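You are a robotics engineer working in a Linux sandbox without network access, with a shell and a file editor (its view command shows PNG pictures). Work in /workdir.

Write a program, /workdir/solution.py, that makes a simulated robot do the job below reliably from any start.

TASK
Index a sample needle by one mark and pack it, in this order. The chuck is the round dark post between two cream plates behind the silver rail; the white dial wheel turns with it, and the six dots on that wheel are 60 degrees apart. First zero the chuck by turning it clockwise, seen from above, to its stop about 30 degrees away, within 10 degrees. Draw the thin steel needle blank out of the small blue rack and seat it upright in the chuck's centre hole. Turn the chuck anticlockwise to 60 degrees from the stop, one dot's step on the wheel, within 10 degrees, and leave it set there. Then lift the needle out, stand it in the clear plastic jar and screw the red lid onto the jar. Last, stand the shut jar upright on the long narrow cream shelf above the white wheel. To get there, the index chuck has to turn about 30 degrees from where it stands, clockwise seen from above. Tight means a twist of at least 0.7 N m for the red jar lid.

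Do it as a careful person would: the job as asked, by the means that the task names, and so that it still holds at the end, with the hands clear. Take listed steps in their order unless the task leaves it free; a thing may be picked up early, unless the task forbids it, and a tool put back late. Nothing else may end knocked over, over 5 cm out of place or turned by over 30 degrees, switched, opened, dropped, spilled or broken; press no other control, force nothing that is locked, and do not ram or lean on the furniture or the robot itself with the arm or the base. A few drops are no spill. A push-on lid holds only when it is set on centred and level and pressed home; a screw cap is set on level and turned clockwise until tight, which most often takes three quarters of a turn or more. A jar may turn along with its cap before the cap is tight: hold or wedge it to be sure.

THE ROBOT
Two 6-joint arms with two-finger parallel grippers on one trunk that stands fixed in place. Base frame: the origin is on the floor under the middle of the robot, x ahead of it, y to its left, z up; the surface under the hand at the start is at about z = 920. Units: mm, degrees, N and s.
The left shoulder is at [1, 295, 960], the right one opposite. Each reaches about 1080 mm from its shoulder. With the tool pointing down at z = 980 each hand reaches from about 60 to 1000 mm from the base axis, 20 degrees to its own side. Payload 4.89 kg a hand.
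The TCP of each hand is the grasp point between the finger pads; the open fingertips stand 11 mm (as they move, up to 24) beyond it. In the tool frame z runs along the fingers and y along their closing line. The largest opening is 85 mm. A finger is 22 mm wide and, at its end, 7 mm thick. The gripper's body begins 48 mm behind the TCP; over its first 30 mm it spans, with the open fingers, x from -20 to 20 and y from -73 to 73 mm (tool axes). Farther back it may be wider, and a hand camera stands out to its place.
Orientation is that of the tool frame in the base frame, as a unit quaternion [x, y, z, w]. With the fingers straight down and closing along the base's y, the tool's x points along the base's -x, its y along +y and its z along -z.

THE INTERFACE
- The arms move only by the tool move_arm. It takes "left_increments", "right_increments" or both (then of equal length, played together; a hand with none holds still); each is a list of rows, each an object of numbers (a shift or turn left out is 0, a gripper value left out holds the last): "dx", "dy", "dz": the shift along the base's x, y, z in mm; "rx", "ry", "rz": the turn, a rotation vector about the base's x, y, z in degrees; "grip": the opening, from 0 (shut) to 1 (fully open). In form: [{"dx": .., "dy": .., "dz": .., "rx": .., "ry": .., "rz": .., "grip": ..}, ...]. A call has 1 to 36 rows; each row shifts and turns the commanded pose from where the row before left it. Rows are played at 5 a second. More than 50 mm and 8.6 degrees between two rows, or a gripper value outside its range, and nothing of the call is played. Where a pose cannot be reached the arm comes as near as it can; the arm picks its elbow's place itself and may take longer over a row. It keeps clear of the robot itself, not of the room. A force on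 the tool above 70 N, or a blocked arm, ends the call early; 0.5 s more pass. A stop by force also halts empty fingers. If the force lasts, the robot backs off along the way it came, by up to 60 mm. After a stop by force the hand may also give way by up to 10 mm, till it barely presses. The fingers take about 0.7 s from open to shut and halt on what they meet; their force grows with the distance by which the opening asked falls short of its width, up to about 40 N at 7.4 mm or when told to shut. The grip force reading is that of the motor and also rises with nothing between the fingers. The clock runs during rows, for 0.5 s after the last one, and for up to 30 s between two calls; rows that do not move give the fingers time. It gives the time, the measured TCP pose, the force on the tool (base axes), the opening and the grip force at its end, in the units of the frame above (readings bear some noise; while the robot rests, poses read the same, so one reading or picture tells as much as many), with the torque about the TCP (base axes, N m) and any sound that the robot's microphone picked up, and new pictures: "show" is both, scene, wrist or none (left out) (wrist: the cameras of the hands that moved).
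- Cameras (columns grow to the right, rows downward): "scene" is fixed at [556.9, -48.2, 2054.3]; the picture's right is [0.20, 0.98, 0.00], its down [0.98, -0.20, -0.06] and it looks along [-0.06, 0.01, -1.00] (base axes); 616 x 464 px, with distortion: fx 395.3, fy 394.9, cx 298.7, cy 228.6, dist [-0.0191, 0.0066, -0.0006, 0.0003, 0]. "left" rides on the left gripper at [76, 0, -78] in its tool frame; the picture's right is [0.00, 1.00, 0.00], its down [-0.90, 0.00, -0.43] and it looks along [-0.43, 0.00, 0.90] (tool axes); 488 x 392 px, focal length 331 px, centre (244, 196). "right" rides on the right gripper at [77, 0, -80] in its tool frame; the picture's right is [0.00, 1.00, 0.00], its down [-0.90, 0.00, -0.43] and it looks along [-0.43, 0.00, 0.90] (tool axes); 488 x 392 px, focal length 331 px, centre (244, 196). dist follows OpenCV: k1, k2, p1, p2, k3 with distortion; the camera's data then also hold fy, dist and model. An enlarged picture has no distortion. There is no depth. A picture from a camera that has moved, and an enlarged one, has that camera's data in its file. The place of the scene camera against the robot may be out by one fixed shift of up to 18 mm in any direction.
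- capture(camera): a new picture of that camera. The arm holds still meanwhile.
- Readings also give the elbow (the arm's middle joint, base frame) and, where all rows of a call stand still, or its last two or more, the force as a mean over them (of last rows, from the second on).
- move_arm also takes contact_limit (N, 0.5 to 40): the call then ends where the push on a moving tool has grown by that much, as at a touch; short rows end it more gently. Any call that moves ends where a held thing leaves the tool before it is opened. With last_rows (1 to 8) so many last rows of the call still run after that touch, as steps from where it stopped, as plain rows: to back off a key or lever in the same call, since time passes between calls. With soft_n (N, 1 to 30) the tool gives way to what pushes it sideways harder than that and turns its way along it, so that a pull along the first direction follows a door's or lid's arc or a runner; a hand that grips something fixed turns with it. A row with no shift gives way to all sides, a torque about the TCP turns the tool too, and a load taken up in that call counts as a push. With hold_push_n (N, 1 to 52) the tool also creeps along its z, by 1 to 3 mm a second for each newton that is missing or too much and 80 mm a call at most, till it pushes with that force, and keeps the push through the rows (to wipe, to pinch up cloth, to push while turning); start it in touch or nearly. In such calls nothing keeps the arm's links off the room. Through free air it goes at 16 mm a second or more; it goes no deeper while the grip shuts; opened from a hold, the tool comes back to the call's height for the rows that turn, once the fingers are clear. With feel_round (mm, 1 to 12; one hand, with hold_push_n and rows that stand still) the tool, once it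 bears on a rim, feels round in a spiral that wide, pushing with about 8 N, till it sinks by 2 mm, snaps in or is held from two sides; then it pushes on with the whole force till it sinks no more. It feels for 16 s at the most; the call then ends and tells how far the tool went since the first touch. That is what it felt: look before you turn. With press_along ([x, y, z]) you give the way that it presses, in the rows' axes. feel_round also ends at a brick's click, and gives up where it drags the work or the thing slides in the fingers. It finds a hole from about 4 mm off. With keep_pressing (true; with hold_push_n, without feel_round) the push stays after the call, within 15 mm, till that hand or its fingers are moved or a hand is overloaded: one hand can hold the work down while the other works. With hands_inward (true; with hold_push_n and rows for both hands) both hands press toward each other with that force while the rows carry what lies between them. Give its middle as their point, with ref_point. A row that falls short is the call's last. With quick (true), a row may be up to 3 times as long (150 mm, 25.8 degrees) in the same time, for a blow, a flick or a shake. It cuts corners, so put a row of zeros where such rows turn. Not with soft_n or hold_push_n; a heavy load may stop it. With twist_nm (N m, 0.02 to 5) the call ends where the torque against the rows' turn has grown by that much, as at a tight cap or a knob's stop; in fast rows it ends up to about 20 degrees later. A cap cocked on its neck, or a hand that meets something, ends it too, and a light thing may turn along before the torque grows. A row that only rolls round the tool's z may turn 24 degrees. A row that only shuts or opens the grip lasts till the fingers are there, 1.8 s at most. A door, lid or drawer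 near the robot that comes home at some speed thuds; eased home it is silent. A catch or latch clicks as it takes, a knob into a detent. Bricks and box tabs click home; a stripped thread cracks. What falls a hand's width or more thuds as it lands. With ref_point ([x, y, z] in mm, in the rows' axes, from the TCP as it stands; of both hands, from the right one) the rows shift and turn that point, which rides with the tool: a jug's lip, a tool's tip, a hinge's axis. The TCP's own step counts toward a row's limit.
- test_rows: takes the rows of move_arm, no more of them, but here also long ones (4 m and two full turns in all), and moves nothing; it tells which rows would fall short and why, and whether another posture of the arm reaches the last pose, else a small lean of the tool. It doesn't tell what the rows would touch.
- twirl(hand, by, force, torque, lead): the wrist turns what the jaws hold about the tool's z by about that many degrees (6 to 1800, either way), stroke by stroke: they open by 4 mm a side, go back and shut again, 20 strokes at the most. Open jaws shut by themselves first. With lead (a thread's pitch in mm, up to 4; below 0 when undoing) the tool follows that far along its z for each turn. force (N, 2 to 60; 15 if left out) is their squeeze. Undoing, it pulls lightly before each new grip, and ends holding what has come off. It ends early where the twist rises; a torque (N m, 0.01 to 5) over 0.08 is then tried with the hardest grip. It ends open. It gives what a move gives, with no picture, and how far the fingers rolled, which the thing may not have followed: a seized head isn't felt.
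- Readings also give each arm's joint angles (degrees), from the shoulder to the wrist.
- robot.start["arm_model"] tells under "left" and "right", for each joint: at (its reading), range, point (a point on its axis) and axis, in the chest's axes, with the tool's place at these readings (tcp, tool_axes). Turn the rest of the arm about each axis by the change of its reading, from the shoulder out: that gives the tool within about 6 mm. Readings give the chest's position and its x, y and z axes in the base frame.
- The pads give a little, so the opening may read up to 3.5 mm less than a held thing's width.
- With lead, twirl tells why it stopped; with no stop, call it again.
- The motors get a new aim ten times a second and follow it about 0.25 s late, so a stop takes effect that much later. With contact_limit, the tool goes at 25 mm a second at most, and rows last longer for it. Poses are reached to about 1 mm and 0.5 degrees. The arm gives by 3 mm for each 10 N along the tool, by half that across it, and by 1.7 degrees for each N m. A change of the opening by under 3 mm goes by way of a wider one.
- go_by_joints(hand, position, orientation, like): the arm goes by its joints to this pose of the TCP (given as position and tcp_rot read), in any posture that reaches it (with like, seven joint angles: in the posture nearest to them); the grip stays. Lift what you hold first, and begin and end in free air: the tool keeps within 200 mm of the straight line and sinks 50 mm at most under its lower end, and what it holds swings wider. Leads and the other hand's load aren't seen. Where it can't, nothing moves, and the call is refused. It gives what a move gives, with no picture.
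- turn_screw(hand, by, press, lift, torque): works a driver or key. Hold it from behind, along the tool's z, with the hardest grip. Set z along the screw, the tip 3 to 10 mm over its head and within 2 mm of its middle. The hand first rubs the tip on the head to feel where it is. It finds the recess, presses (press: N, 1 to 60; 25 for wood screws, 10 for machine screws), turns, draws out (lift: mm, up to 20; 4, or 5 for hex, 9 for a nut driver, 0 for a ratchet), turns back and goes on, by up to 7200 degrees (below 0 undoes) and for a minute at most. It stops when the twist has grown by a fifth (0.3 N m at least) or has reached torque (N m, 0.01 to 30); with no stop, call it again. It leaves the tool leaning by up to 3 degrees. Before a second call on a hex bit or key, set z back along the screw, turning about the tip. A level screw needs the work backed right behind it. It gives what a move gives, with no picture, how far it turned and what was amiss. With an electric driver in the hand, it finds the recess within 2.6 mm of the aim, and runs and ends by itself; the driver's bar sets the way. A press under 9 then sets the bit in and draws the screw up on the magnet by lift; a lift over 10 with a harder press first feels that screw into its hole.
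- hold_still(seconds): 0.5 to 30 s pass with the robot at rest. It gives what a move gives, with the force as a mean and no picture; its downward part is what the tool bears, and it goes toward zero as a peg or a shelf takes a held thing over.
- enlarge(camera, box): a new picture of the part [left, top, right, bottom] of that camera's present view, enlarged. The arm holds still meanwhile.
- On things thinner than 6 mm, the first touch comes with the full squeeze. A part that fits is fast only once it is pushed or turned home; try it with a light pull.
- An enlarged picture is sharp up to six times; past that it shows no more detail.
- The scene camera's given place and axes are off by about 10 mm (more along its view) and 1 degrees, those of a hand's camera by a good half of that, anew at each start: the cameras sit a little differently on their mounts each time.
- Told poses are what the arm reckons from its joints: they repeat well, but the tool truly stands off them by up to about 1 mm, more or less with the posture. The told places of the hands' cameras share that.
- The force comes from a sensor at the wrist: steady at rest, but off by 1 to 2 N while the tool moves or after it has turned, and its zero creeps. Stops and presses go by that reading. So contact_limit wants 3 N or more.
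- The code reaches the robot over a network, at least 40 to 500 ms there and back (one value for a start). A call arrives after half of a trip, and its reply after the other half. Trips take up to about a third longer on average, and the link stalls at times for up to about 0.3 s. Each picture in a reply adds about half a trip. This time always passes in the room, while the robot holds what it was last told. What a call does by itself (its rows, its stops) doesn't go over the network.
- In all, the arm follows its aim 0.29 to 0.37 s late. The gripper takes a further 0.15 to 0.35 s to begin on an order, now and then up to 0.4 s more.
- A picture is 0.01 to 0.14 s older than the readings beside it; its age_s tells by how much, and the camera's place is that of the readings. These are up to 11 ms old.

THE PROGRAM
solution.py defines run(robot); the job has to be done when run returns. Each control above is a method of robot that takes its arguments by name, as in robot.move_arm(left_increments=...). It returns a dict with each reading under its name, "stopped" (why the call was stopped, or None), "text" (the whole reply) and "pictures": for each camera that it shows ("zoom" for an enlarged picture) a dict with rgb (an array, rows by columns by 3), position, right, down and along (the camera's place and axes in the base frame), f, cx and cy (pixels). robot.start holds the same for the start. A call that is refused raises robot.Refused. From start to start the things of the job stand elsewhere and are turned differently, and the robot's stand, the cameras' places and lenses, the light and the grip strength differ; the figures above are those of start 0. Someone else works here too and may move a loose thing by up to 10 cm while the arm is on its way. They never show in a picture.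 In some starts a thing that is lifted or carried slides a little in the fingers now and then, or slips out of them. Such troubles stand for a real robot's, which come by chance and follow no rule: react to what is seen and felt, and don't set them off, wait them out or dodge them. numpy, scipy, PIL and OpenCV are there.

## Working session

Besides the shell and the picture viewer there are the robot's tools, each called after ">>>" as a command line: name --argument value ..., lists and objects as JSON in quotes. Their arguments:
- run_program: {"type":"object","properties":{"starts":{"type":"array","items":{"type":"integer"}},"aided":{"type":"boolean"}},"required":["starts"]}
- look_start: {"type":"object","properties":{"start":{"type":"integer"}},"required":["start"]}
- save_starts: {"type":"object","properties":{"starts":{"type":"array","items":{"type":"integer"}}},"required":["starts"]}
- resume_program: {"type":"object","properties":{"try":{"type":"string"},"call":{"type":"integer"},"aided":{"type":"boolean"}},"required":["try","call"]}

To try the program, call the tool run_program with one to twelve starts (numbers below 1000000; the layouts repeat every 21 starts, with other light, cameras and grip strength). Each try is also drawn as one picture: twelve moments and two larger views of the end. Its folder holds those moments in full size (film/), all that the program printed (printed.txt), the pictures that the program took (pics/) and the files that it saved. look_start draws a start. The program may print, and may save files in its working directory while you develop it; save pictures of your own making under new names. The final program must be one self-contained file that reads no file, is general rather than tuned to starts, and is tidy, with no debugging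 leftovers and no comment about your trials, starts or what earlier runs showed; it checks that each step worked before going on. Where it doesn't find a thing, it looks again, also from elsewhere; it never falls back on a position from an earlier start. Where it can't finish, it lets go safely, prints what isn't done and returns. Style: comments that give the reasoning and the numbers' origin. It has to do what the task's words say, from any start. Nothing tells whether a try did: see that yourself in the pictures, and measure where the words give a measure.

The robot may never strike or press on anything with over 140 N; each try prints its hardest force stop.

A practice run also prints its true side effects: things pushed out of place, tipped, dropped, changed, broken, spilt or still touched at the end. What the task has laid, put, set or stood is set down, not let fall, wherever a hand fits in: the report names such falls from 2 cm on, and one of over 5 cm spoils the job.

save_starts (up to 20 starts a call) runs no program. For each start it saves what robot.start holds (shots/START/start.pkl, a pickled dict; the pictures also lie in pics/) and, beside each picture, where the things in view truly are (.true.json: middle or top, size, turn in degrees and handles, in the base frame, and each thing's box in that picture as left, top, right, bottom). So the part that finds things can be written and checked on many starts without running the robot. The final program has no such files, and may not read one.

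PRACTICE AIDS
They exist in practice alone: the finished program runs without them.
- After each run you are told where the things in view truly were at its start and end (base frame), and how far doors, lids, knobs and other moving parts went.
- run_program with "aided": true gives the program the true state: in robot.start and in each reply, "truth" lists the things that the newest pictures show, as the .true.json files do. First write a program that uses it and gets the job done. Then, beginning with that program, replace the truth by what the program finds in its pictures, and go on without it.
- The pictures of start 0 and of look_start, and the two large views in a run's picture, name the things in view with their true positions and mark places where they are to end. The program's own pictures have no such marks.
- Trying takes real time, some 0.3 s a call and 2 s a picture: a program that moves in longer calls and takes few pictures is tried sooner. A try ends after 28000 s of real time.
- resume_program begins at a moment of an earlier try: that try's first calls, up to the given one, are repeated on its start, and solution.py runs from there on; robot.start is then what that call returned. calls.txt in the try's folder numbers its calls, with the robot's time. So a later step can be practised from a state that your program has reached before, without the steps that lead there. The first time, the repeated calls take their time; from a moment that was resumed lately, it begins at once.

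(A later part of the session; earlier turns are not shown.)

```bash
cd /workdir/dev && sed -n 1,330p p3_job.py
```

```text
# ---------------------------------------------------------------- the job

class Job:
    def __init__(self, robot):
        link = Link(robot)
        self.left, self.right = Hand(link, "left"), Hand(link, "right")
        self.chuck = self.shelf = self.rail = self.machine_yaw = None
        self.screws_at_start = self.screws_at_stop = None
        self.seen = {}             # for each finder, where it last found its thing
        self.righting = False      # True while a fallen thing is in the hands the wrong way up
        self.pinch = self.tip = None     # two points on the held needle's axis, in the tool frame

    # ---- the left arm's rest

    def swing_left(self, shoulder):
        """Fold the left arm, with the hand level 380 mm from the shoulder, and turn it to this angle."""
        self.left.take_posture((shoulder, -46, 0, 118, -12, -90, 0))

    def park_left(self):
        """Take the left hand off what it holds and swing the arm off the bench."""
        left = self.left
        if left.read("grip_force") > 10:
            left.release(FULL_OPENING)
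            left.back_off(70)
        if left.position[2] < HANDOVER[2] - 10:
            left.go(at_height(left.position, HANDOVER[2]))
        if left.position[2] < HANDOVER[2] + 50:
            self.swing_left(-bearing(left.position - LEFT_SHOULDER))
        if left.read("joint angles")[0] > LEFT_ASIDE + 10:
            self.swing_left(LEFT_ASIDE)

    # ---- looking

    def find_machine(self):
        """Find shelf, chuck and rail. The bore, seen from several sides, also calibrates the camera."""
        hand = self.right
        for stand in MACHINE_LOOKOUTS:
            hand.go(np.array(stand), tool(0, 28), opening=FULL_OPENING)
            overview = hand.look()
            shelf = find_shelf(overview)
            if shelf is None:
                continue
            for near in find_plate_pairs(overview, shelf[1]):
                view = hand.close_up(near, 110)
                bore = find_bore(view, near, 35)
                if bore is not None:
                    self.calibrate(view, bore, shelf[1])
                    overview = View(overview.picture, hand.mount)
                    self.shelf, self.machine_yaw = find_shelf(overview) or shelf
                    self.rail = find_rail(hand.look(), self.chuck, self.machine_yaw)
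                    return
        raise Trouble("the chuck and the shelf are not to be seen")

    def calibrate(self, view, bore, machine_yaw):
        hand = self.right
        sights = [(view.picture, view.project(bore))]
        # The hand keeps to the chuck's left, away from the tall stack of pallets on its right.
        # The bore shows in all parts of the picture, or a shift along the view could not be told.
        for yaw, lean, offset in ((35, 0, (0, 30, 170)), (0, 0, (10, 85, 105)), (0, 25, (50, 8, 95)),
                                  (-60, 30, (-35, 60, 115)), (-90, 0, (-80, 10, 95)), (-90, 0, (55, 10, 110)),
                                  (0, 0, (0, 8, 110))):
            hand.go(bore + turn(Z, machine_yaw) @ offset, tool(machine_yaw + yaw, lean), opening=CHUCK_OPENING)
            view = hand.close_up(bore, 80)
            found = find_bore(view, bore, 25)
            if found is not None:
                sights.append((view.picture, view.project(found)))
                hand.mount, bore, _ = fit_mount(sights)
        if len(sights) < 6 or fit_mount(sights)[2] > 1.5:
            hand.mount = np.zeros(6)
            raise Trouble("the views of the chuck don't agree")
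        self.chuck = bore

    def search(self, finder, name):
        """Look over the bench from high up, from one place after another."""
        self.right.rise()
        for stand in BENCH_LOOKOUTS:
            self.right.go(np.array(stand), tool())
            found = finder(self.right.look(), stand + 40 * X, 330)
            if found is not None:
                self.seen[finder] = found
                return found
        raise Trouble(f"the {name} is not to be seen")

    def hover_over(self, finder, name, aside=0 * Y):
        """Follow a loose thing at travelling height until it is seen right under the hand."""
        self.right.rise()
        near = self.seen.pop(finder, None)
        for _ in range(5):
            if near is None:
                near = self.search(finder, name)
            self.right.go(at_height(near, TRAVEL) + aside, tool())
            found = finder(self.right.look(), near, 140)
            if found is not None and apart(found, near) < 12:
                self.seen[finder] = found
                return found
            near = found
        raise Trouble(f"the {name} is not where it was seen")

    def can_find(self, finder):
        try:
            self.hover_over(finder, "thing")
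        except Trouble:
            return False
        return True

    def confirm(self, finder, name, height, play=5.0):
        """Measure a thing again from where the hand is now; it must not have moved."""
        near = self.seen[finder]
        found = finder(self.right.close_up(at_height(near, height), 90), near, 15)
        if found is None or apart(found, near) > play:
            raise Trouble(f"the {name} has moved")
        self.seen[finder] = found
        return found

    # ---- room on the bench

    def before_rail(self, point):
        return (self.rail - at_height(point, 0)) @ heading(self.machine_yaw)

    def gap_to_low_things(self, point):
        """How far a point is from the rack and from the cable chain in front of the rail."""
        gaps = [self.before_rail(point) - CHAIN_FRONT]
        if find_rack in self.seen:
            rack = self.seen[find_rack]
            gaps.append(np.linalg.norm(np.maximum(abs(turn(Z, -rack[2]) @ (point - rack)) - RACK_SIZE / 2, 0)[:2]))
        return min(gaps)

    def elbow_room(self, spot, axes, opening):
        """How far the hand, coming straight down on a spot, stays from the things round it; 15 is plenty."""
        gaps = [self.gap_to_low_things(spot + side * (opening / 2 + 17) * axes[:, 1]) - 14 for side in (-1, 1)]
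        if find_open_jar in self.seen:
            # Only the jar stands as high as the knuckles, the body and the camera, here five balls of radius 20.
            gaps += [apart(spot + axes @ (part - 95 * Z), self.seen[find_open_jar]) - JAR_RADIUS - 20
                     for part in (-55 * Y, 55 * Y, -40 * X, 45 * X, 85 * X)]
        return min(*gaps, 15.0)

    def make_room(self, thing, radius):
        """Shift the open jar, if need be, so that the right hand fits round a thing and the left reaches the jar."""
        def gaps(spot):
            return np.array([apart(spot, thing) - radius, self.gap_to_low_things(spot)]) - JAR_RADIUS

        def suits(spot, margin):
            # The hand stands out 50 mm beyond the lid, and neither arm can fold close enough
            # to grip the jar from the side near its own shoulder.
            room = [*gaps(spot), apart(spot, LEFT_SHOULDER), apart(spot, RIGHT_SHOULDER)]
            return np.all(room > np.array([58, 0, 460, 370]) + margin)

        def open_way(spot):
            return all(np.all(gaps(point) > np.minimum(gaps(jar) - 1, 8)) for point in np.linspace(jar, spot, 20))

        jar = self.seen[find_open_jar]
        if suits(jar, 0):
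            return
        spots = [spot for spot in level_grid(jar, 250, 10).reshape(-1, 3)
                 if self.before_rail(spot) < BENCH_FRONT - 2 * JAR_RADIUS and suits(spot, 12)]
        spot = next(filter(open_way, sorted(spots, key=lambda spot: apart(spot, jar))), None)
        if spot is None:
            raise Trouble("there is no room to work on the jar")
        hand = self.right
        jar = self.hover_over(find_open_jar, "jar")
        hand.go(jar + (JAR_HEIGHT + 50) * Z, opening=FULL_OPENING)
        jar = self.confirm(find_open_jar, "jar", BENCH + RING_HEIGHT)
        hand.go(jar + (JAR_HEIGHT - 38) * Z, pace=12.0)
        hand.pick(2 * JAR_RADIUS, "jar")
        hand.go(at_height(spot, hand.position[2] + 6), pace=10.0, draw=6 * Z)
        hand.feel(-18 * Z)
        hand.release(FULL_OPENING)
        self.seen[find_open_jar] = spot
        self.hover_over(find_open_jar, "jar")

    # ---- the chuck

    def chuck_pose(self, yaw, back):
        """The fingertips on the chuck's top 9 mm, or `back` from there.

        Leaning by 32 degrees takes the palm off the seated needle. The fingers close along the gap
        between the plates, which leaves them room for yaws from -98 to -60.
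        """
        axes = tool(self.machine_yaw + yaw, 32)
        return at_height(self.chuck, CHUCK_TOP - 10) - axes @ [4, 0, 20 + back], axes

    def read_chuck(self, yaw):
        """The bearing of the chuck's screws, seen from where a stroke at this yaw sets out."""
        self.right.go(self.chuck + 135 * Z, tool(self.machine_yaw + yaw), pace=25.0, opening=CHUCK_OPENING)
        view = self.right.close_up(self.chuck, 70)
        middles = level_grid(self.chuck, 1.2, 0.6).reshape(-1, 3)
        screws, clarity = max((read_screws(view, middle) for middle in middles), key=lambda reading: reading[1])
        if clarity < SCREW_CLARITY:
            raise Trouble("the screws on the chuck can't be read")
        return screws

    def stroke(self, yaw, degrees):
        """Grip the chuck, turn it and let go. True if it came against a stop."""
        hand = self.right
        hand.go(*self.chuck_pose(yaw, 25), pace=20.0)
        hand.go(*self.chuck_pose(yaw, 0), pace=4.0, contact_limit=6)
        hand.grip(2 * CHUCK_RADIUS, "chuck")
        # The chuck runs free at 0.1 N m.
        stopped = hand.twist(degrees, 2.0, ref_point=(self.chuck - hand.position).tolist(), twist_nm=0.5)
        hand.release(CHUCK_OPENING)
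        hand.back_off(25)
        return stopped

    def zero_chuck(self):
        before = self.read_chuck(-60)
        if self.screws_at_start is None:
            self.screws_at_start = before
        for _ in range(3):
            stopped = self.stroke(-60, -38)
            after = self.read_chuck(-90)
            # It is at the stop if it was halted where the stop should be, or if it will go no farther.
            if stopped and (abs(wrap(after - self.screws_at_start + 30, 120)) < 4 or abs(wrap(after - before, 120)) < 3):
                self.screws_at_stop = after
                return
            before = after
        raise Trouble("the chuck did not come to its stop")

    def index_chuck(self):
        """Turn by 60 degrees, in strokes of about 30, reading the screws after each."""
        for _ in range(6):
            missing = 20 - wrap(self.read_chuck(-94) - self.screws_at_stop - 40, 120)
            if abs(missing) <= 3:
                return
            self.stroke(-94 if missing > 0 else -62, missing / np.ceil(abs(missing) / 34))
        raise Trouble("the chuck does not come to its mark")

    # ---- the needle

    def sight_needle(self, holes, yaws):
        """The hole that the needle stands in and its upward direction, from two views at right angles."""
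        middle = np.mean(holes, axis=0)
        planes, clarities = [], []
        for yaw in yaws:
            self.right.go(middle + 145 * Z, tool(yaw), opening=NEEDLE_OPENING)
            view = self.right.close_up(middle + 45 * Z, 70 + apart(holes[0], holes[-1]) * 0.8)
            traces = [trace_needle(view, hole + 4 * Z, hole + 68 * Z, 4.0, 10.0) for hole in holes]
            planes.append([(low, unit(np.cross(high - low, low - view.origin))) for low, high, _ in traces])
            clarities.append([clarity for _, _, clarity in traces])
        best = np.min(clarities, axis=0).argmax()
        if np.min(clarities, axis=0)[best] < NEEDLE_CLARITY:
            return None
        (first, first_normal), (second, second_normal) = planes[0][best], planes[1][best]
        mouth = np.linalg.solve([first_normal, second_normal, Z],
                                [first @ first_normal, second @ second_normal, middle[2]])
        way = unit(np.cross(first_normal, second_normal))
        return mouth, way * np.sign(way[2])

    def needle_in_rack(self):
        rack = self.hover_over(find_rack, "rack")
        holes = [at_height(rack, BENCH + RACK_SIZE[2]) + along * heading(rack[2]) for along in RACK_HOLES]
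        # Seen slantwise across the row, the needle lines up with its own hole only.
        # The grip is made at the second yaw, the one at which the fingers spread past the jar.
        jar = self.seen[find_open_jar]
        to_jar = jar - min(holes, key=lambda hole: apart(hole, jar))
        yaws = sorted([wrap(rack[2], 90) - 45, wrap(rack[2], 90) + 45], key=lambda yaw: abs(heading(yaw) @ to_jar))
        return self.sight_needle(holes, yaws)

    def needle_in_chuck(self):
        if apart(self.right.position, self.chuck) > 20:
            self.right.rise()
            self.right.go(at_height(self.chuck, TRAVEL), tool(self.machine_yaw))
        return self.sight_needle([at_height(self.chuck, CHUCK_TOP)], [self.machine_yaw - 95, self.machine_yaw - 15])

    def pinch_needle(self, top, way):
        """Come down over the standing needle's top and pinch it."""
        hand = self.right
        hand.go(top + (FINGERTIP - NEEDLE_HOLD) * way, pace=4.0, contact_limit=4)
        hand.pick(2 * NEEDLE_RADIUS, "needle")
        # The pads centre the needle on their closing line, the tool's y.
        self.pinch, self.tip = (hand.to_tool(top - down * way) * [1, 0, 1] for down in (NEEDLE_HOLD / 2, NEEDLE_LENGTH))

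    def draw_needle(self, mouth, way, depth, to):
        """Draw the needle out of a hole along its own line, and take it to travelling height over `to`."""
        hand = self.right
        top = mouth + (NEEDLE_LENGTH - depth) * way
        hand.go(top + (FINGERTIP + 6) * way, swing(hand.axes[:, 2], -way) @ hand.axes, pace=15.0)
        view = hand.close_up(mouth + 45 * way, 55)
        if trace_needle(view, mouth + 4 * way, mouth + 68 * way, 3.0, 3.0)[2] < NEEDLE_CLARITY:
            raise Trouble("the needle has moved")
        self.pinch_needle(top, way)
        hand.go(at_height(to, TRAVEL), draw=(depth + 20) * way)

    def sight_tip(self):
        """The camera's place and its line of sight to the held needle's end, in the tool frame."""
        hand = self.right
        hand.rise()
        # From this height the camera sees the end in front of a spot 54 mm beyond it.
        hand.go(at_height(self.rail, TRAVEL) - 54 * heading(self.machine_yaw), tool(self.machine_yaw))
        view = hand.close_up(hand.to_base(self.tip - 15 * Z), 65)
        pixel = find_tip(view, hand.to_base(self.pinch), hand.to_base(self.tip))
        if pixel is None:
            raise Trouble("the needle is not to be seen in the hand")
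        # What shows is the end's rim on the camera's side, one radius off the axis.
        sight = (view.on_level(pixel, BENCH) - view.origin) @ hand.axes
        return hand.to_tool(view.origin) - NEEDLE_RADIUS * X, sight / sight[2]

    def aim_needle(self, point):
        """The pose at which the held needle hangs plumb with its end at a point."""
        axes = tool(self.machine_yaw)
        axes = swing(axes @ (self.tip - self.pinch), -Z) @ axes
        return point - axes @ self.tip, axes

    def push_needle_in(self, offset):
        """Lower the held needle at the bore, plus an offset. True if it has come down on the bore's floor."""
        hand = self.right
        eye, sight = self.sight_tip()
        self.tip = eye + sight * (self.tip[2] - eye[2])
        bore = at_height(self.chuck, CHUCK_TOP)
        hand.go(*self.aim_needle(bore + 20 * Z))
        # The bore leaves 1 mm all round. Measured by the same camera as the needle's end, their errors cancel.
        found = find_bore(hand.close_up(bore, 60), bore, 4)
        hand.settle(self.tip, (bore if found is None else found) + offset)
        if not hand.feel((CHUCK_TOP - BORE_DEPTH - 30 - hand.to_base(self.tip)[2]) * Z, pace=2.5):
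            raise Trouble("the needle does not meet the chuck")
        sunk = CHUCK_TOP - hand.to_base(self.tip)[2]
        # If it has landed beside the bore, that touch tells where the end lies on the line of sight.
        self.tip = self.tip - sight * sunk
        return sunk > BORE_DEPTH - 14

    def seat_needle(self):
        hand = self.right
        if hand.load is None:
            self.search(find_open_jar, "jar")
            needle = self.needle_in_rack()
            if needle is not None:
                self.draw_needle(*needle, RACK_DEPTH, to=needle[0])
            elif hand.has_dropped and self.needle_in_chuck() is not None:
                return
```

```bash
cd /workdir/dev && sed -n 331,800p p3_job.py
```

```text
            else:
                self.rescue_needle()
        if not any(map(self.push_needle_in, [0 * X] * 3 + list(0.8 * heading(np.arange(0.0, 360, 60))))):
            raise Trouble("the needle does not go into the chuck")
        hand.release(NEEDLE_OPENING)
        hand.go(hand.position + 45 * Z, pace=15.0)
        if self.needle_in_chuck() is None:
            raise Trouble("the needle is not to be seen in the chuck")

    def stand_needle_in_jar(self):
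        hand, rim = self.right, BENCH + JAR_HEIGHT
        if hand.load is None:
            # A needle that left the fingers inside the jar's mouth can be nowhere but in the jar.
            if find_open_jar in self.seen and apart(hand.position, self.seen[find_open_jar]) < 20:
                if not self.can_find(self.find_fallen_needle):
                    return
            needle = self.needle_in_chuck()
            if needle is not None:
                self.draw_needle(*needle, BORE_DEPTH, to=self.rail - 130 * heading(self.machine_yaw))
            else:
                self.rescue_needle()
        # The hand looks from beside the jar, where the needle doesn't hide the ring.
        jar = self.hover_over(find_open_jar, "jar", aside=-55 * Y)
        hand.go(at_height(jar, TRAVEL - 10))
        hand.go(at_height(jar, rim + FINGERTIP + 20), pace=25.0)
        jar = self.confirm(find_open_jar, "jar", BENCH + RING_HEIGHT)
        # The fingers fit 27 mm down the neck with room to open by 5 mm. The needle then has 8 mm to go.
        if hand.feel(at_height(jar, rim + FINGERTIP - 27) - hand.position, pace=4.0):
            if hand.to_base(self.tip)[2] > BENCH + JAR_FLOOR + 15:
                raise Trouble("the needle does not go down into the jar")
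            hand.go(hand.position + 1.5 * Z)
        hand.release(2 * NEEDLE_RADIUS + 5.0)
        # Off the needle the fingers shut again, so that they can't wedge in the neck and lift the jar.
        hand.go(hand.position + 8 * Z, pace=3.0)
        hand.release(0.0)
        hand.go(at_height(jar, rim + 70), pace=8.0)
        if hand.spans(2 * NEEDLE_RADIUS):
            hand.load = 2 * NEEDLE_RADIUS
            raise Trouble("the needle has stayed in the fingers")

    # ---- the jar and its lid

    def take_lid(self):
        hand = self.right
        self.hover_over(find_open_jar, "jar")
        self.make_room(self.hover_over(find_lid, "lid"), LID_RADIUS)
        lid = self.seen[find_lid]
        yaw = max(sorted(range(-105, 151, 15), key=abs), key=lambda yaw: self.elbow_room(lid, tool(yaw), LID_OPENING))
        hand.go(at_height(lid, TRAVEL - 60), tool(yaw), opening=LID_OPENING)
        hand.go(self.confirm(find_lid, "lid", BENCH) + 65 * Z)
        upside_down = hand.has_dropped and self.lid_is_hollow()
        hand.go(self.confirm(find_lid, "lid", BENCH) + LID_HOLD * Z, pace=5.0, contact_limit=8)
        hand.pick(2 * LID_RADIUS, "lid")
        if upside_down:
            self.right_lid()
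        hand.rise(TRAVEL - 60)

    def hold_jar(self):
        """The left hand takes the jar by its body, while the right one watches from the other side."""
        right, left = self.right, self.left
        right.go(at_height(self.seen[find_open_jar], TRAVEL - 60) + [20, -70, 0], tool())
        jar = self.confirm(find_open_jar, "jar", BENCH + RING_HEIGHT)
        # At JAR_HOLD the hand's underside clears the rack, and 10 mm short of the jar's axis
        # its camera clears the other hand's fingers.
        axes = sideways_tool(jar)
        self.swing_left(-bearing(jar - LEFT_SHOULDER))
        left.go(jar + 240 * Z - 90 * axes[:, 2], axes, opening=FULL_OPENING)
        left.go(jar + JAR_HOLD * Z - 70 * axes[:, 2])
        jar = self.confirm(find_open_jar, "jar", BENCH + RING_HEIGHT)
        left.go(jar + JAR_HOLD * Z - 10 * axes[:, 2], pace=12.0)
        left.grip(2 * JAR_RADIUS, "jar")

    def wind_wrist(self, angle):
        """Roll the right hand until its last joint stands at this angle; it has 175 degrees each way."""
        self.right.twist(self.right.read("joint angles")[6] - angle, 8.0)

    def find_lid_on_rim(self):
        near = self.seen[find_open_jar] + (JAR_HEIGHT + LID_THICKNESS / 2) * Z
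        return find_red_round(self.right.look(), near, 35, LID_RADIUS, LID_THICKNESS, False)

    def retake_lid_from_rim(self):
        """Pick the lid up again if it has slipped out onto the jar that the left hand holds."""
        hand, jar = self.right, self.seen[find_open_jar]
        hand.go(jar + (JAR_HEIGHT + 75) * Z, opening=LID_OPENING)
        lid = self.find_lid_on_rim()
        if lid is not None:
            hand.go(at_height(lid, BENCH + JAR_HEIGHT + LID_HOLD - 2), pace=5.0, contact_limit=8)
            hand.pick(2 * LID_RADIUS, "lid")

    def set_lid_on(self):
        hand, rim = self.right, BENCH + JAR_HEIGHT
        if hand.load is None and self.left.spans(2 * JAR_RADIUS):
            self.retake_lid_from_rim()
        if hand.load is None:
            self.clear_hands()
            self.take_lid()
        if not self.left.spans(2 * JAR_RADIUS):
            self.hold_jar()
        hand.rise(rim + 75)
        self.wind_wrist(-165)
        hand.go(at_height(self.seen[find_open_jar], rim + 75) - 58 * hand.axes[:, 0])
        jar = self.confirm(find_open_jar, "jar", BENCH + RING_HEIGHT, play=10.0)
        # The lid may have slid in the fingers. Touched down off centre it rests on the rim, at a known
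        # height, and hides the red ring, so the camera can tell just where it is.
        hand.go(at_height(jar, rim + LID_HOLD + 18) + 12 * hand.axes[:, 0], pace=20.0)
        if not hand.feel(-55 * Z, pace=2.5):
            raise Trouble("the lid does not meet the jar")
        on_rim, lid = hand.position, self.find_lid_on_rim()
        lid = on_rim if lid is None else lid
        hand.go(on_rim + at_height(jar - lid, 3), pace=5.0, draw=3 * Z)
        hand.feel(-25 * Z)
        # Centred, the lid sinks 8 mm over the neck before its thread bears.
        if hand.position[2] > on_rim[2] - 5:
            hand.play([[0]] * 3, hold_push_n=10, feel_round=5)
        if hand.position[2] > on_rim[2] - 5:
            raise Trouble("the lid does not go over the jar's neck")
        self.seen[find_shut_jar] = at_height(hand.position - (on_rim - lid), BENCH)
        hand.loosen()

    def regrip_lid(self, wrist):
        """Take the lid on the jar by its whole height. Gives what the torque sensor read with the hand free."""
        hand = self.right
        hand.loosen()
        self.wind_wrist(wrist)
        hand.go(self.seen[find_shut_jar] + (LID_HEIGHT + 12) * Z, swing(hand.axes[:, 2], -Z) @ hand.axes, pace=5.0)
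        free = hand.read("moment")[2]
        hand.grip(2 * LID_RADIUS, "lid")
        return free

    def screw_down(self):
        """Turn the lid clockwise until it seats, with a new grip whenever the wrist runs out."""
        for _ in range(3):
            self.regrip_lid(-165)
            # The first half turn is free. After it the pace is so slow that the arm's lag adds 0.2 N m.
            for degrees, pace in ((180, 6.0), (68, 2.0), (68, 2.0)):
                if self.right.twist(-degrees, pace, hold_push_n=8, twist_nm=0.35):
                    return
        raise Trouble("the lid's thread does not take")

    def tighten(self):
        """Twist the seated lid on in small steps, reading the twist that it bears after each.

        The jar can slip by some 10 degrees in the left hand before it holds, so a dip is no reason to stop.
        """
        hand, twist = self.right, 0.0
        free = self.regrip_lid(min(hand.read("joint angles")[6], 100))
        for _ in range(25):
            hand.twist(-2.0, 2.5)
            twist = max(twist, hand.read("moment")[2] - free)
            if twist > TIGHT + 0.3:
                break
        hand.loosen()
        if twist < TIGHT + 0.05:
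            raise Trouble(f"the lid took only {twist:.2f} N m")
        self.seen.pop(find_open_jar)

    def clear_hands(self):
        self.right.rise()
        self.wind_wrist(self.right.read("joint angles")[0])
        self.park_left()

    def sees_lid_over(self, spot):
        """Whether the lid shows where it would on a jar that stands upright at this place."""
        view = self.right.look()
        across = np.linspace(-22, 22, 12)[:, None, None] * unit(np.cross(Z, spot - view.origin))
        return np.mean(view.sample(view.redness(), spot + across + (LID_HEIGHT + np.c_[-4:5]) * Z) > 0.3) > 0.8

    def take_shut_jar(self):
        """The shelf is out of reach with the fingers straight down, so the hand leans by 45 degrees."""
        hand = self.right
        self.clear_hands()
        if not self.can_find(find_shut_jar):
            self.rescue_jar()
        jar = self.seen[find_shut_jar]
        # Coming from the left keeps the wrist away from its own shoulder, and yet short of the other arm.
        axes = tool(1.5 * bearing(jar - RIGHT_SHOULDER) - 85, 45)
        hold = jar + SHELVING_HOLD * Z
        hand.go(hold - 70 * axes[:, 2] + 70 * Z, axes, opening=FULL_OPENING)
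        hand.go(hold - 70 * axes[:, 2])
        if not self.sees_lid_over(jar):
            raise Trouble("the shut jar has moved")
        hand.go(hold, pace=15.0)
        hand.pick(2 * JAR_RADIUS, "shut jar")

    def leave_shelf(self):
        """Let go and draw back. True if the jar stands on the shelf."""
        hand = self.right
        hand.release(FULL_OPENING)
        hand.back_off(110)
        standing = self.sees_lid_over(self.shelf)
        hand.go(np.array(BENCH_LOOKOUTS[0]), tool())
        return standing

    def shelve_jar(self):
        hand = self.right
        if hand.load is None:
            if apart(hand.position, self.shelf) < 20 and self.leave_shelf():
                return
            self.take_shut_jar()
        over_shelf = self.shelf + (SHELVING_HOLD + 22) * Z
        hand.go(at_height(hand.position, over_shelf[2]))
        hand.go(over_shelf, tool(self.machine_yaw, 45))
        if not hand.feel(-45 * Z, pace=2.5):
            raise Trouble("the jar does not meet the shelf")
        if not self.leave_shelf():
            raise Trouble("the jar does not stand on the shelf")

    # ---- things that have fallen

    def find_fallen_needle(self, view, near, reach):
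        for rod in find_bright_rods(view, near, reach):
            # The bench's edge and the rail's have bright lines of their own, which all run along the rail.
            along_rail = abs(wrap(rod[2] - self.machine_yaw - 90, 180)) < 5
            nearest, farthest = (BENCH_FRONT - 45, CHAIN_FRONT) if along_rail else (BENCH_FRONT, 0)
            if farthest < self.before_rail(rod) < nearest:
                return rod
        return None

    def line_up_with(self, finder, name, yaw):
        """Measure a lying thing from right over its own line, where a raised end shifts it only lengthwise."""
        near = self.seen[finder]
        self.right.go(at_height(near, TRAVEL - 110), tool(yaw))
        found = finder(self.right.look(), near, 40)
        if found is None or apart(found, near) > 30:
            raise Trouble(f"the {name} has moved")
        del self.seen[finder]
        return found

    def roll_over(self, hold, yaw, lean, degrees, width, name):
        """Pass the right hand's load to the left, which rolls it about its own level line of approach.

        The left takes it between an upper and a lower finger at `hold`, a point in the right tool's frame,
        with the right hand at `yaw` from that line. Rolling by +90 brings up what lay to the line's left.
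        """
        right, left = self.right, self.left
        line = bearing(sideways_tool(HANDOVER)[:, 2])
        self.righting = True
        right.go(at_height(right.position, HANDOVER[2] + FINGERTIP), draw=20 * Z)
        for part in sorted({90, yaw}):      # by way of 90 degrees the wrist never runs out
            right.go(HANDOVER - tool(line + part, lean) @ hold, tool(line + part, lean))
        self.swing_left(-bearing(HANDOVER - LEFT_SHOULDER))
        axes = turn(heading(line), -90 * np.sign(degrees)) @ sideways_tool(HANDOVER)
        left.go(HANDOVER - 90 * axes[:, 2], axes, opening=min(width + 40, 78))
        left.go(HANDOVER - 10 * axes[:, 2], pace=15.0)
        left.release(0.0)
        right.loosen()
        right.go(right.position + 160 * Z, tool(line + yaw), draw=30 * Z)
        left.pick(width, name)
        count = abs(degrees) // 6
        if left.play([np.append(0 * X, heading(line) * degrees / count)] * count,
                     ref_point=(HANDOVER - left.position).tolist()):
            raise Trouble(f"the {name} met something as it was turned")

    def pick_up_needle(self):
        """Pinch the lying needle. Gives the hand's lean, the needle's middle (tool frame) and its longer side."""
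        hand, finder = self.right, self.find_fallen_needle

        def best_grip():
            rod = self.hover_over(finder, "needle")
            # The pads' level edges squeeze so thin a thing out again, while their corners hold it.
            # So the hand leans: back from the machine, or forward where the shoulder is near.
            yaw, lean = wrap(rod[2] - 15, 180) + 15, 20 if apart(rod, RIGHT_SHOULDER) > 430 else -20
            rooms = {along: self.elbow_room(rod + along * heading(yaw), tool(yaw, lean), 14)
                     for along in np.sign(lean) * np.array([-5, -15, 15, -30, 30, -45, 45])}
            return yaw, lean, max(rooms, key=rooms.get), max(rooms.values())

        yaw, lean, along, room = best_grip()
        if room < 4:
            self.make_room(self.seen[finder], 0.7 * NEEDLE_LENGTH)
            yaw, lean, along, _ = best_grip()
        rod = self.line_up_with(finder, "needle", yaw)
        yaw += wrap(rod[2] - yaw, 180)
        axes, corner = tool(yaw, lean), np.array([np.sign(lean) * 10, 0, FINGERTIP - 1])
        hand.go(at_height(rod + along * heading(yaw) - axes @ corner, hand.position[2]), axes, opening=14.0)
        hand.go(at_height(hand.position, RAIL_TOP + FINGERTIP + 15))
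        # The fingertips bear on what the needle lies on with some 12 N, or they would ride over it.
        hand.feel(-70 * Z, pace=2.5)
        hand.play([-5 * Z])
        hand.pick(2 * NEEDLE_RADIUS, "needle")
        hand.play([5 * Z])
        return lean, corner - along * heading(yaw) @ axes, np.sign(along)

    def rescue_needle(self):
        """Pick up the fallen needle, have the left hand turn it upright, and take it by its top again."""
        hand = self.right
        lean, middle, side = self.pick_up_needle()
        # The left hand takes the longer end, 20 mm short of its tip.
        hold = middle - side * (NEEDLE_LENGTH / 2 - 20) * X @ tool(0, lean)
        self.roll_over(hold, 90, lean, side * 90, 2 * NEEDLE_RADIUS, "needle")
        # The shut fingertips find the height of its top.
        hand.go(HANDOVER + (NEEDLE_LENGTH + FINGERTIP + 5) * Z, opening=0.0)
        if not hand.feel(-50 * Z):
            raise Trouble("the needle's top is not to be felt")
        top = hand.to_base(FINGERTIP * Z)
        hand.go(hand.position + 5 * Z)
        hand.release(NEEDLE_OPENING)
        self.pinch_needle(top, Z)
        self.righting = False
        self.park_left()

    def lid_is_hollow(self):
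        """Whether the lid under the hand lies upside down: then shut fingertips find no top at its height."""
        hand = self.right
        start = hand.position
        hand.release(0.0)
        hollow = not hand.feel((BENCH + LID_THICKNESS - 6 + FINGERTIP - start[2]) * Z)
        hand.go(start)
        hand.release(LID_OPENING)
        return hollow

    def right_lid(self):
        hand = self.right
        self.roll_over((LID_HOLD - LID_THICKNESS / 2) * Z - 12 * X, 180, 0, 180, LID_THICKNESS, "lid")
        lid = HANDOVER + 12 * hand.axes[:, 0] - LID_THICKNESS / 2 * Z
        hand.go(lid + 65 * Z, opening=LID_OPENING)
        hand.go(lid + LID_HOLD * Z, pace=5.0, contact_limit=8)
        hand.pick(2 * LID_RADIUS, "lid")
        self.righting = False
        self.park_left()

    def rescue_jar(self):
        """Pick up the fallen shut jar near its foot, and have the left hand stand it on the bench."""
        hand = self.right
        jar = self.hover_over(find_lying_jar, "shut jar")
        yaw = wrap(jar[2] - 25, 180) + 25
        jar = self.line_up_with(find_lying_jar, "shut jar", yaw)
        yaw += wrap(jar[2] - yaw, 180)
        hand.go(at_height(jar, hand.position[2]) - 40 * heading(jar[2]), tool(yaw), opening=78.0)
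        # The fingertips meet what the jar lies on at about the same time as the palm meets the jar.
        hand.feel((BENCH - hand.position[2]) * Z, pace=4.0)
        hand.go(hand.position + 10 * Z)
        hand.pick(2 * JAR_RADIUS, "shut jar")
        side = 1 if hand.axes[:, 0] @ heading(jar[2]) > 0 else -1
        self.roll_over(side * 65 * X, 90, 0, -side * 90, 2 * JAR_RADIUS, "shut jar")
        self.left.go(at_height(self.left.position, BENCH + JAR_HOLD + 35))
        if not self.left.feel(-55 * Z):
            raise Trouble("the shut jar does not meet the bench")
        self.righting = False
        self.park_left()
        self.seen[find_shut_jar] = HANDOVER
        self.hover_over(find_shut_jar, "shut jar")

    # ---- trouble

    def persist(self, step):
        """Do a step; after a mishap, begin it anew from what is then seen and felt."""
        for _ in range(TRIES - 1):
            try:
                return step()
            except Trouble:
                if self.righting:
                    self.let_go()
                elif self.right.load is None:
                    self.right.loosen()
        return step()

    def let_go(self):
        """Set down what the hands carry and take them clear."""
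        right, left = self.right, self.left
        if right.load is None:
            right.loosen()
            right.rise()
        if left.load is not None:
            left.feel(at_height(left.position, BENCH + JAR_HOLD) - left.position, pace=4.0)
        self.park_left()
        if right.load is not None:
            position, axes = right.picked_at
            right.go(at_height(right.position, max(right.position[2], TRAVEL)))
            self.wind_wrist(right.read("joint angles")[0])
            right.go(at_height(position, TRAVEL), axes)
            right.feel(position - right.position, pace=4.0)
            right.loosen()
            right.back_off(70)
        self.righting = False


def run(robot):
    job = Job(robot)
    plan = [("clearing the left arm", job.park_left),
            ("finding the chuck and the shelf", job.find_machine),
            ("zeroing the chuck", job.zero_chuck),
            ("seating the needle in the chuck", job.seat_needle),
            ("indexing the chuck", job.index_chuck),
            ("standing the needle in the jar", job.stand_needle_in_jar),
            ("setting the lid on the jar", job.set_lid_on),
            ("screwing the lid down", job.screw_down),
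            ("tightening the lid", job.tighten),
            ("standing the jar on the shelf", job.shelve_jar)]
    for number, (_, step) in enumerate(plan):
        try:
            job.persist(step)
        except Trouble as trouble:
            print(f"Stopped: {trouble}. Not done:", "; ".join(name for name, _ in plan[number:]))
            with suppress(Trouble):
                job.let_go()
            return
```

```bash
cd /workdir/dev && cat tv6.py; ls /workdir/runs | tail -30; head -20 /workdir/runs/033_start4220/log.txt; ls /workdir/runs/033_start4220/pics | head
```

```text
import full as F,pickle,glob,re,json,sys
from geo import *
np.set_printoptions(precision=1,suppress=True)
ims=[]
ls=F.least_squares
def spy(*a,**k):
    r=ls(*a,**k);print('   fit',r.x,(abs(r.fun)<1).sum(),len(r.fun));return r
F.least_squares=spy
for d in sorted(glob.glob('/workdir/runs/033*')):
    L=open(d+'/log.txt').read().split('\n');s=pickle.load(open(d+'/state.pkl','rb'))
    calls=[l for l in L if re.match(r'\d+ .*(capture|enlarge)$',l)]
    f=[x for x in sorted(glob.glob(d+'/pics/*.png')) if '000_' not in x]
    i=[k for k,l in enumerate(calls) if 'find_lid_on_rim' in l][0]
    a,seen,hs=pickle.loads(s[int(calls[i].split()[0])-1])
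    v=F.View(load(f[i]),hs[1]['mount']);near=seen['find_open_jar']+155.5*F.Z
    print(d[-4:],[l for l in L if 'set_lid_on>feel' in l][0][28:55])
    r=F.find_red_round(v,near,35,25.5,15,False)
    im=v.picture['rgb'].copy()
    p=np.array([float(x) for x in re.search(r'\[(.*?)\]',[l for l in L if 'set_lid_on>feel' in l][0]).group(1).split()])
    for z in (1068,1083):
        for q in v.project(F.at_height(p,z)+25.5*F.heading(np.arange(0,360,6.))): cv2.circle(im,(int(q[0]),int(q[1])),1,(0,255,0),-1)
    ims+=[im[150:,100:400]]
sheet(ims,'m.png',4,1.3)
025_start2101
025_start2102
025_start2105
025_start2106
025_start2107
025_start2108
025_start2109
025_start2112
025_start2113
025_start2114
025_start2115
026_start2105
027_start2108
028_start2108
029_start2108
030_start2108
031_start2108
032_start2108
033_start4202
033_start4203
033_start4204
033_start4209
033_start4210
033_start4211
033_start4214
033_start4216
033_start4217
033_start4218
033_start4219
033_start4220
1 8.0s park_left>swing_left l [ 449.2 462. 1355.8] F[-4.4 1.2 0.3] Mz -0.31 o85.1 j6 2  
2 10.1s park_left>swing_left l [ 379.6 550.3 1301.7] F[-5.7 0.6 0.2] Mz -0.58 o85.1 j6 0  
3 12.8s find_machine r [ 590.1 -49.9 1279.6] F[-0.1 0.5 -0.5] Mz -0.04 o85.1 j6 25  
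4 find_machine capture
    find_shelf ([ 807.5 36.3 1078. ] 0.00) [0.6s]
    find_plate_pairs ([ 680.8 -139.5 1039. ] [1230.8 -43.5 1039. ] [1246.8 74.5 1039. ]) 
5 find_machine enlarge
    find_bore None 
6 find_machine enlarge
    find_bore None 
7 find_machine enlarge
    find_bore None 
8 17.7s find_machine r [ 639.6 -80.1 1300.5] F[-0.3 0.5 -0.7] Mz -0.05 o85.1 j6 20  
9 find_machine capture
    find_shelf ([ 802.3 13.9 1078. ] 0.00) [0.6s]
    find_plate_pairs ([ 687.6 -137.9 1039. ] [ 683.6 -137.9 1039. ] [ 685.6 -137.9 1039. ]) 
10 find_machine enlarge
    find_bore [ 679.5 -136. 1039. ] 
11 21.9s find_machine>calibrate r [ 679.1 -106.3 1209.4] F[-0.1 0. -0.2] Mz 0.0 o68.4 j6 -19  
12 find_machine>calibrate enlarge
000_left.json
000_left.png
000_right.json
000_right.png
000_scene.json
000_scene.png
005_right.json
005_right.png
007_zoom.json
007_zoom.png
```

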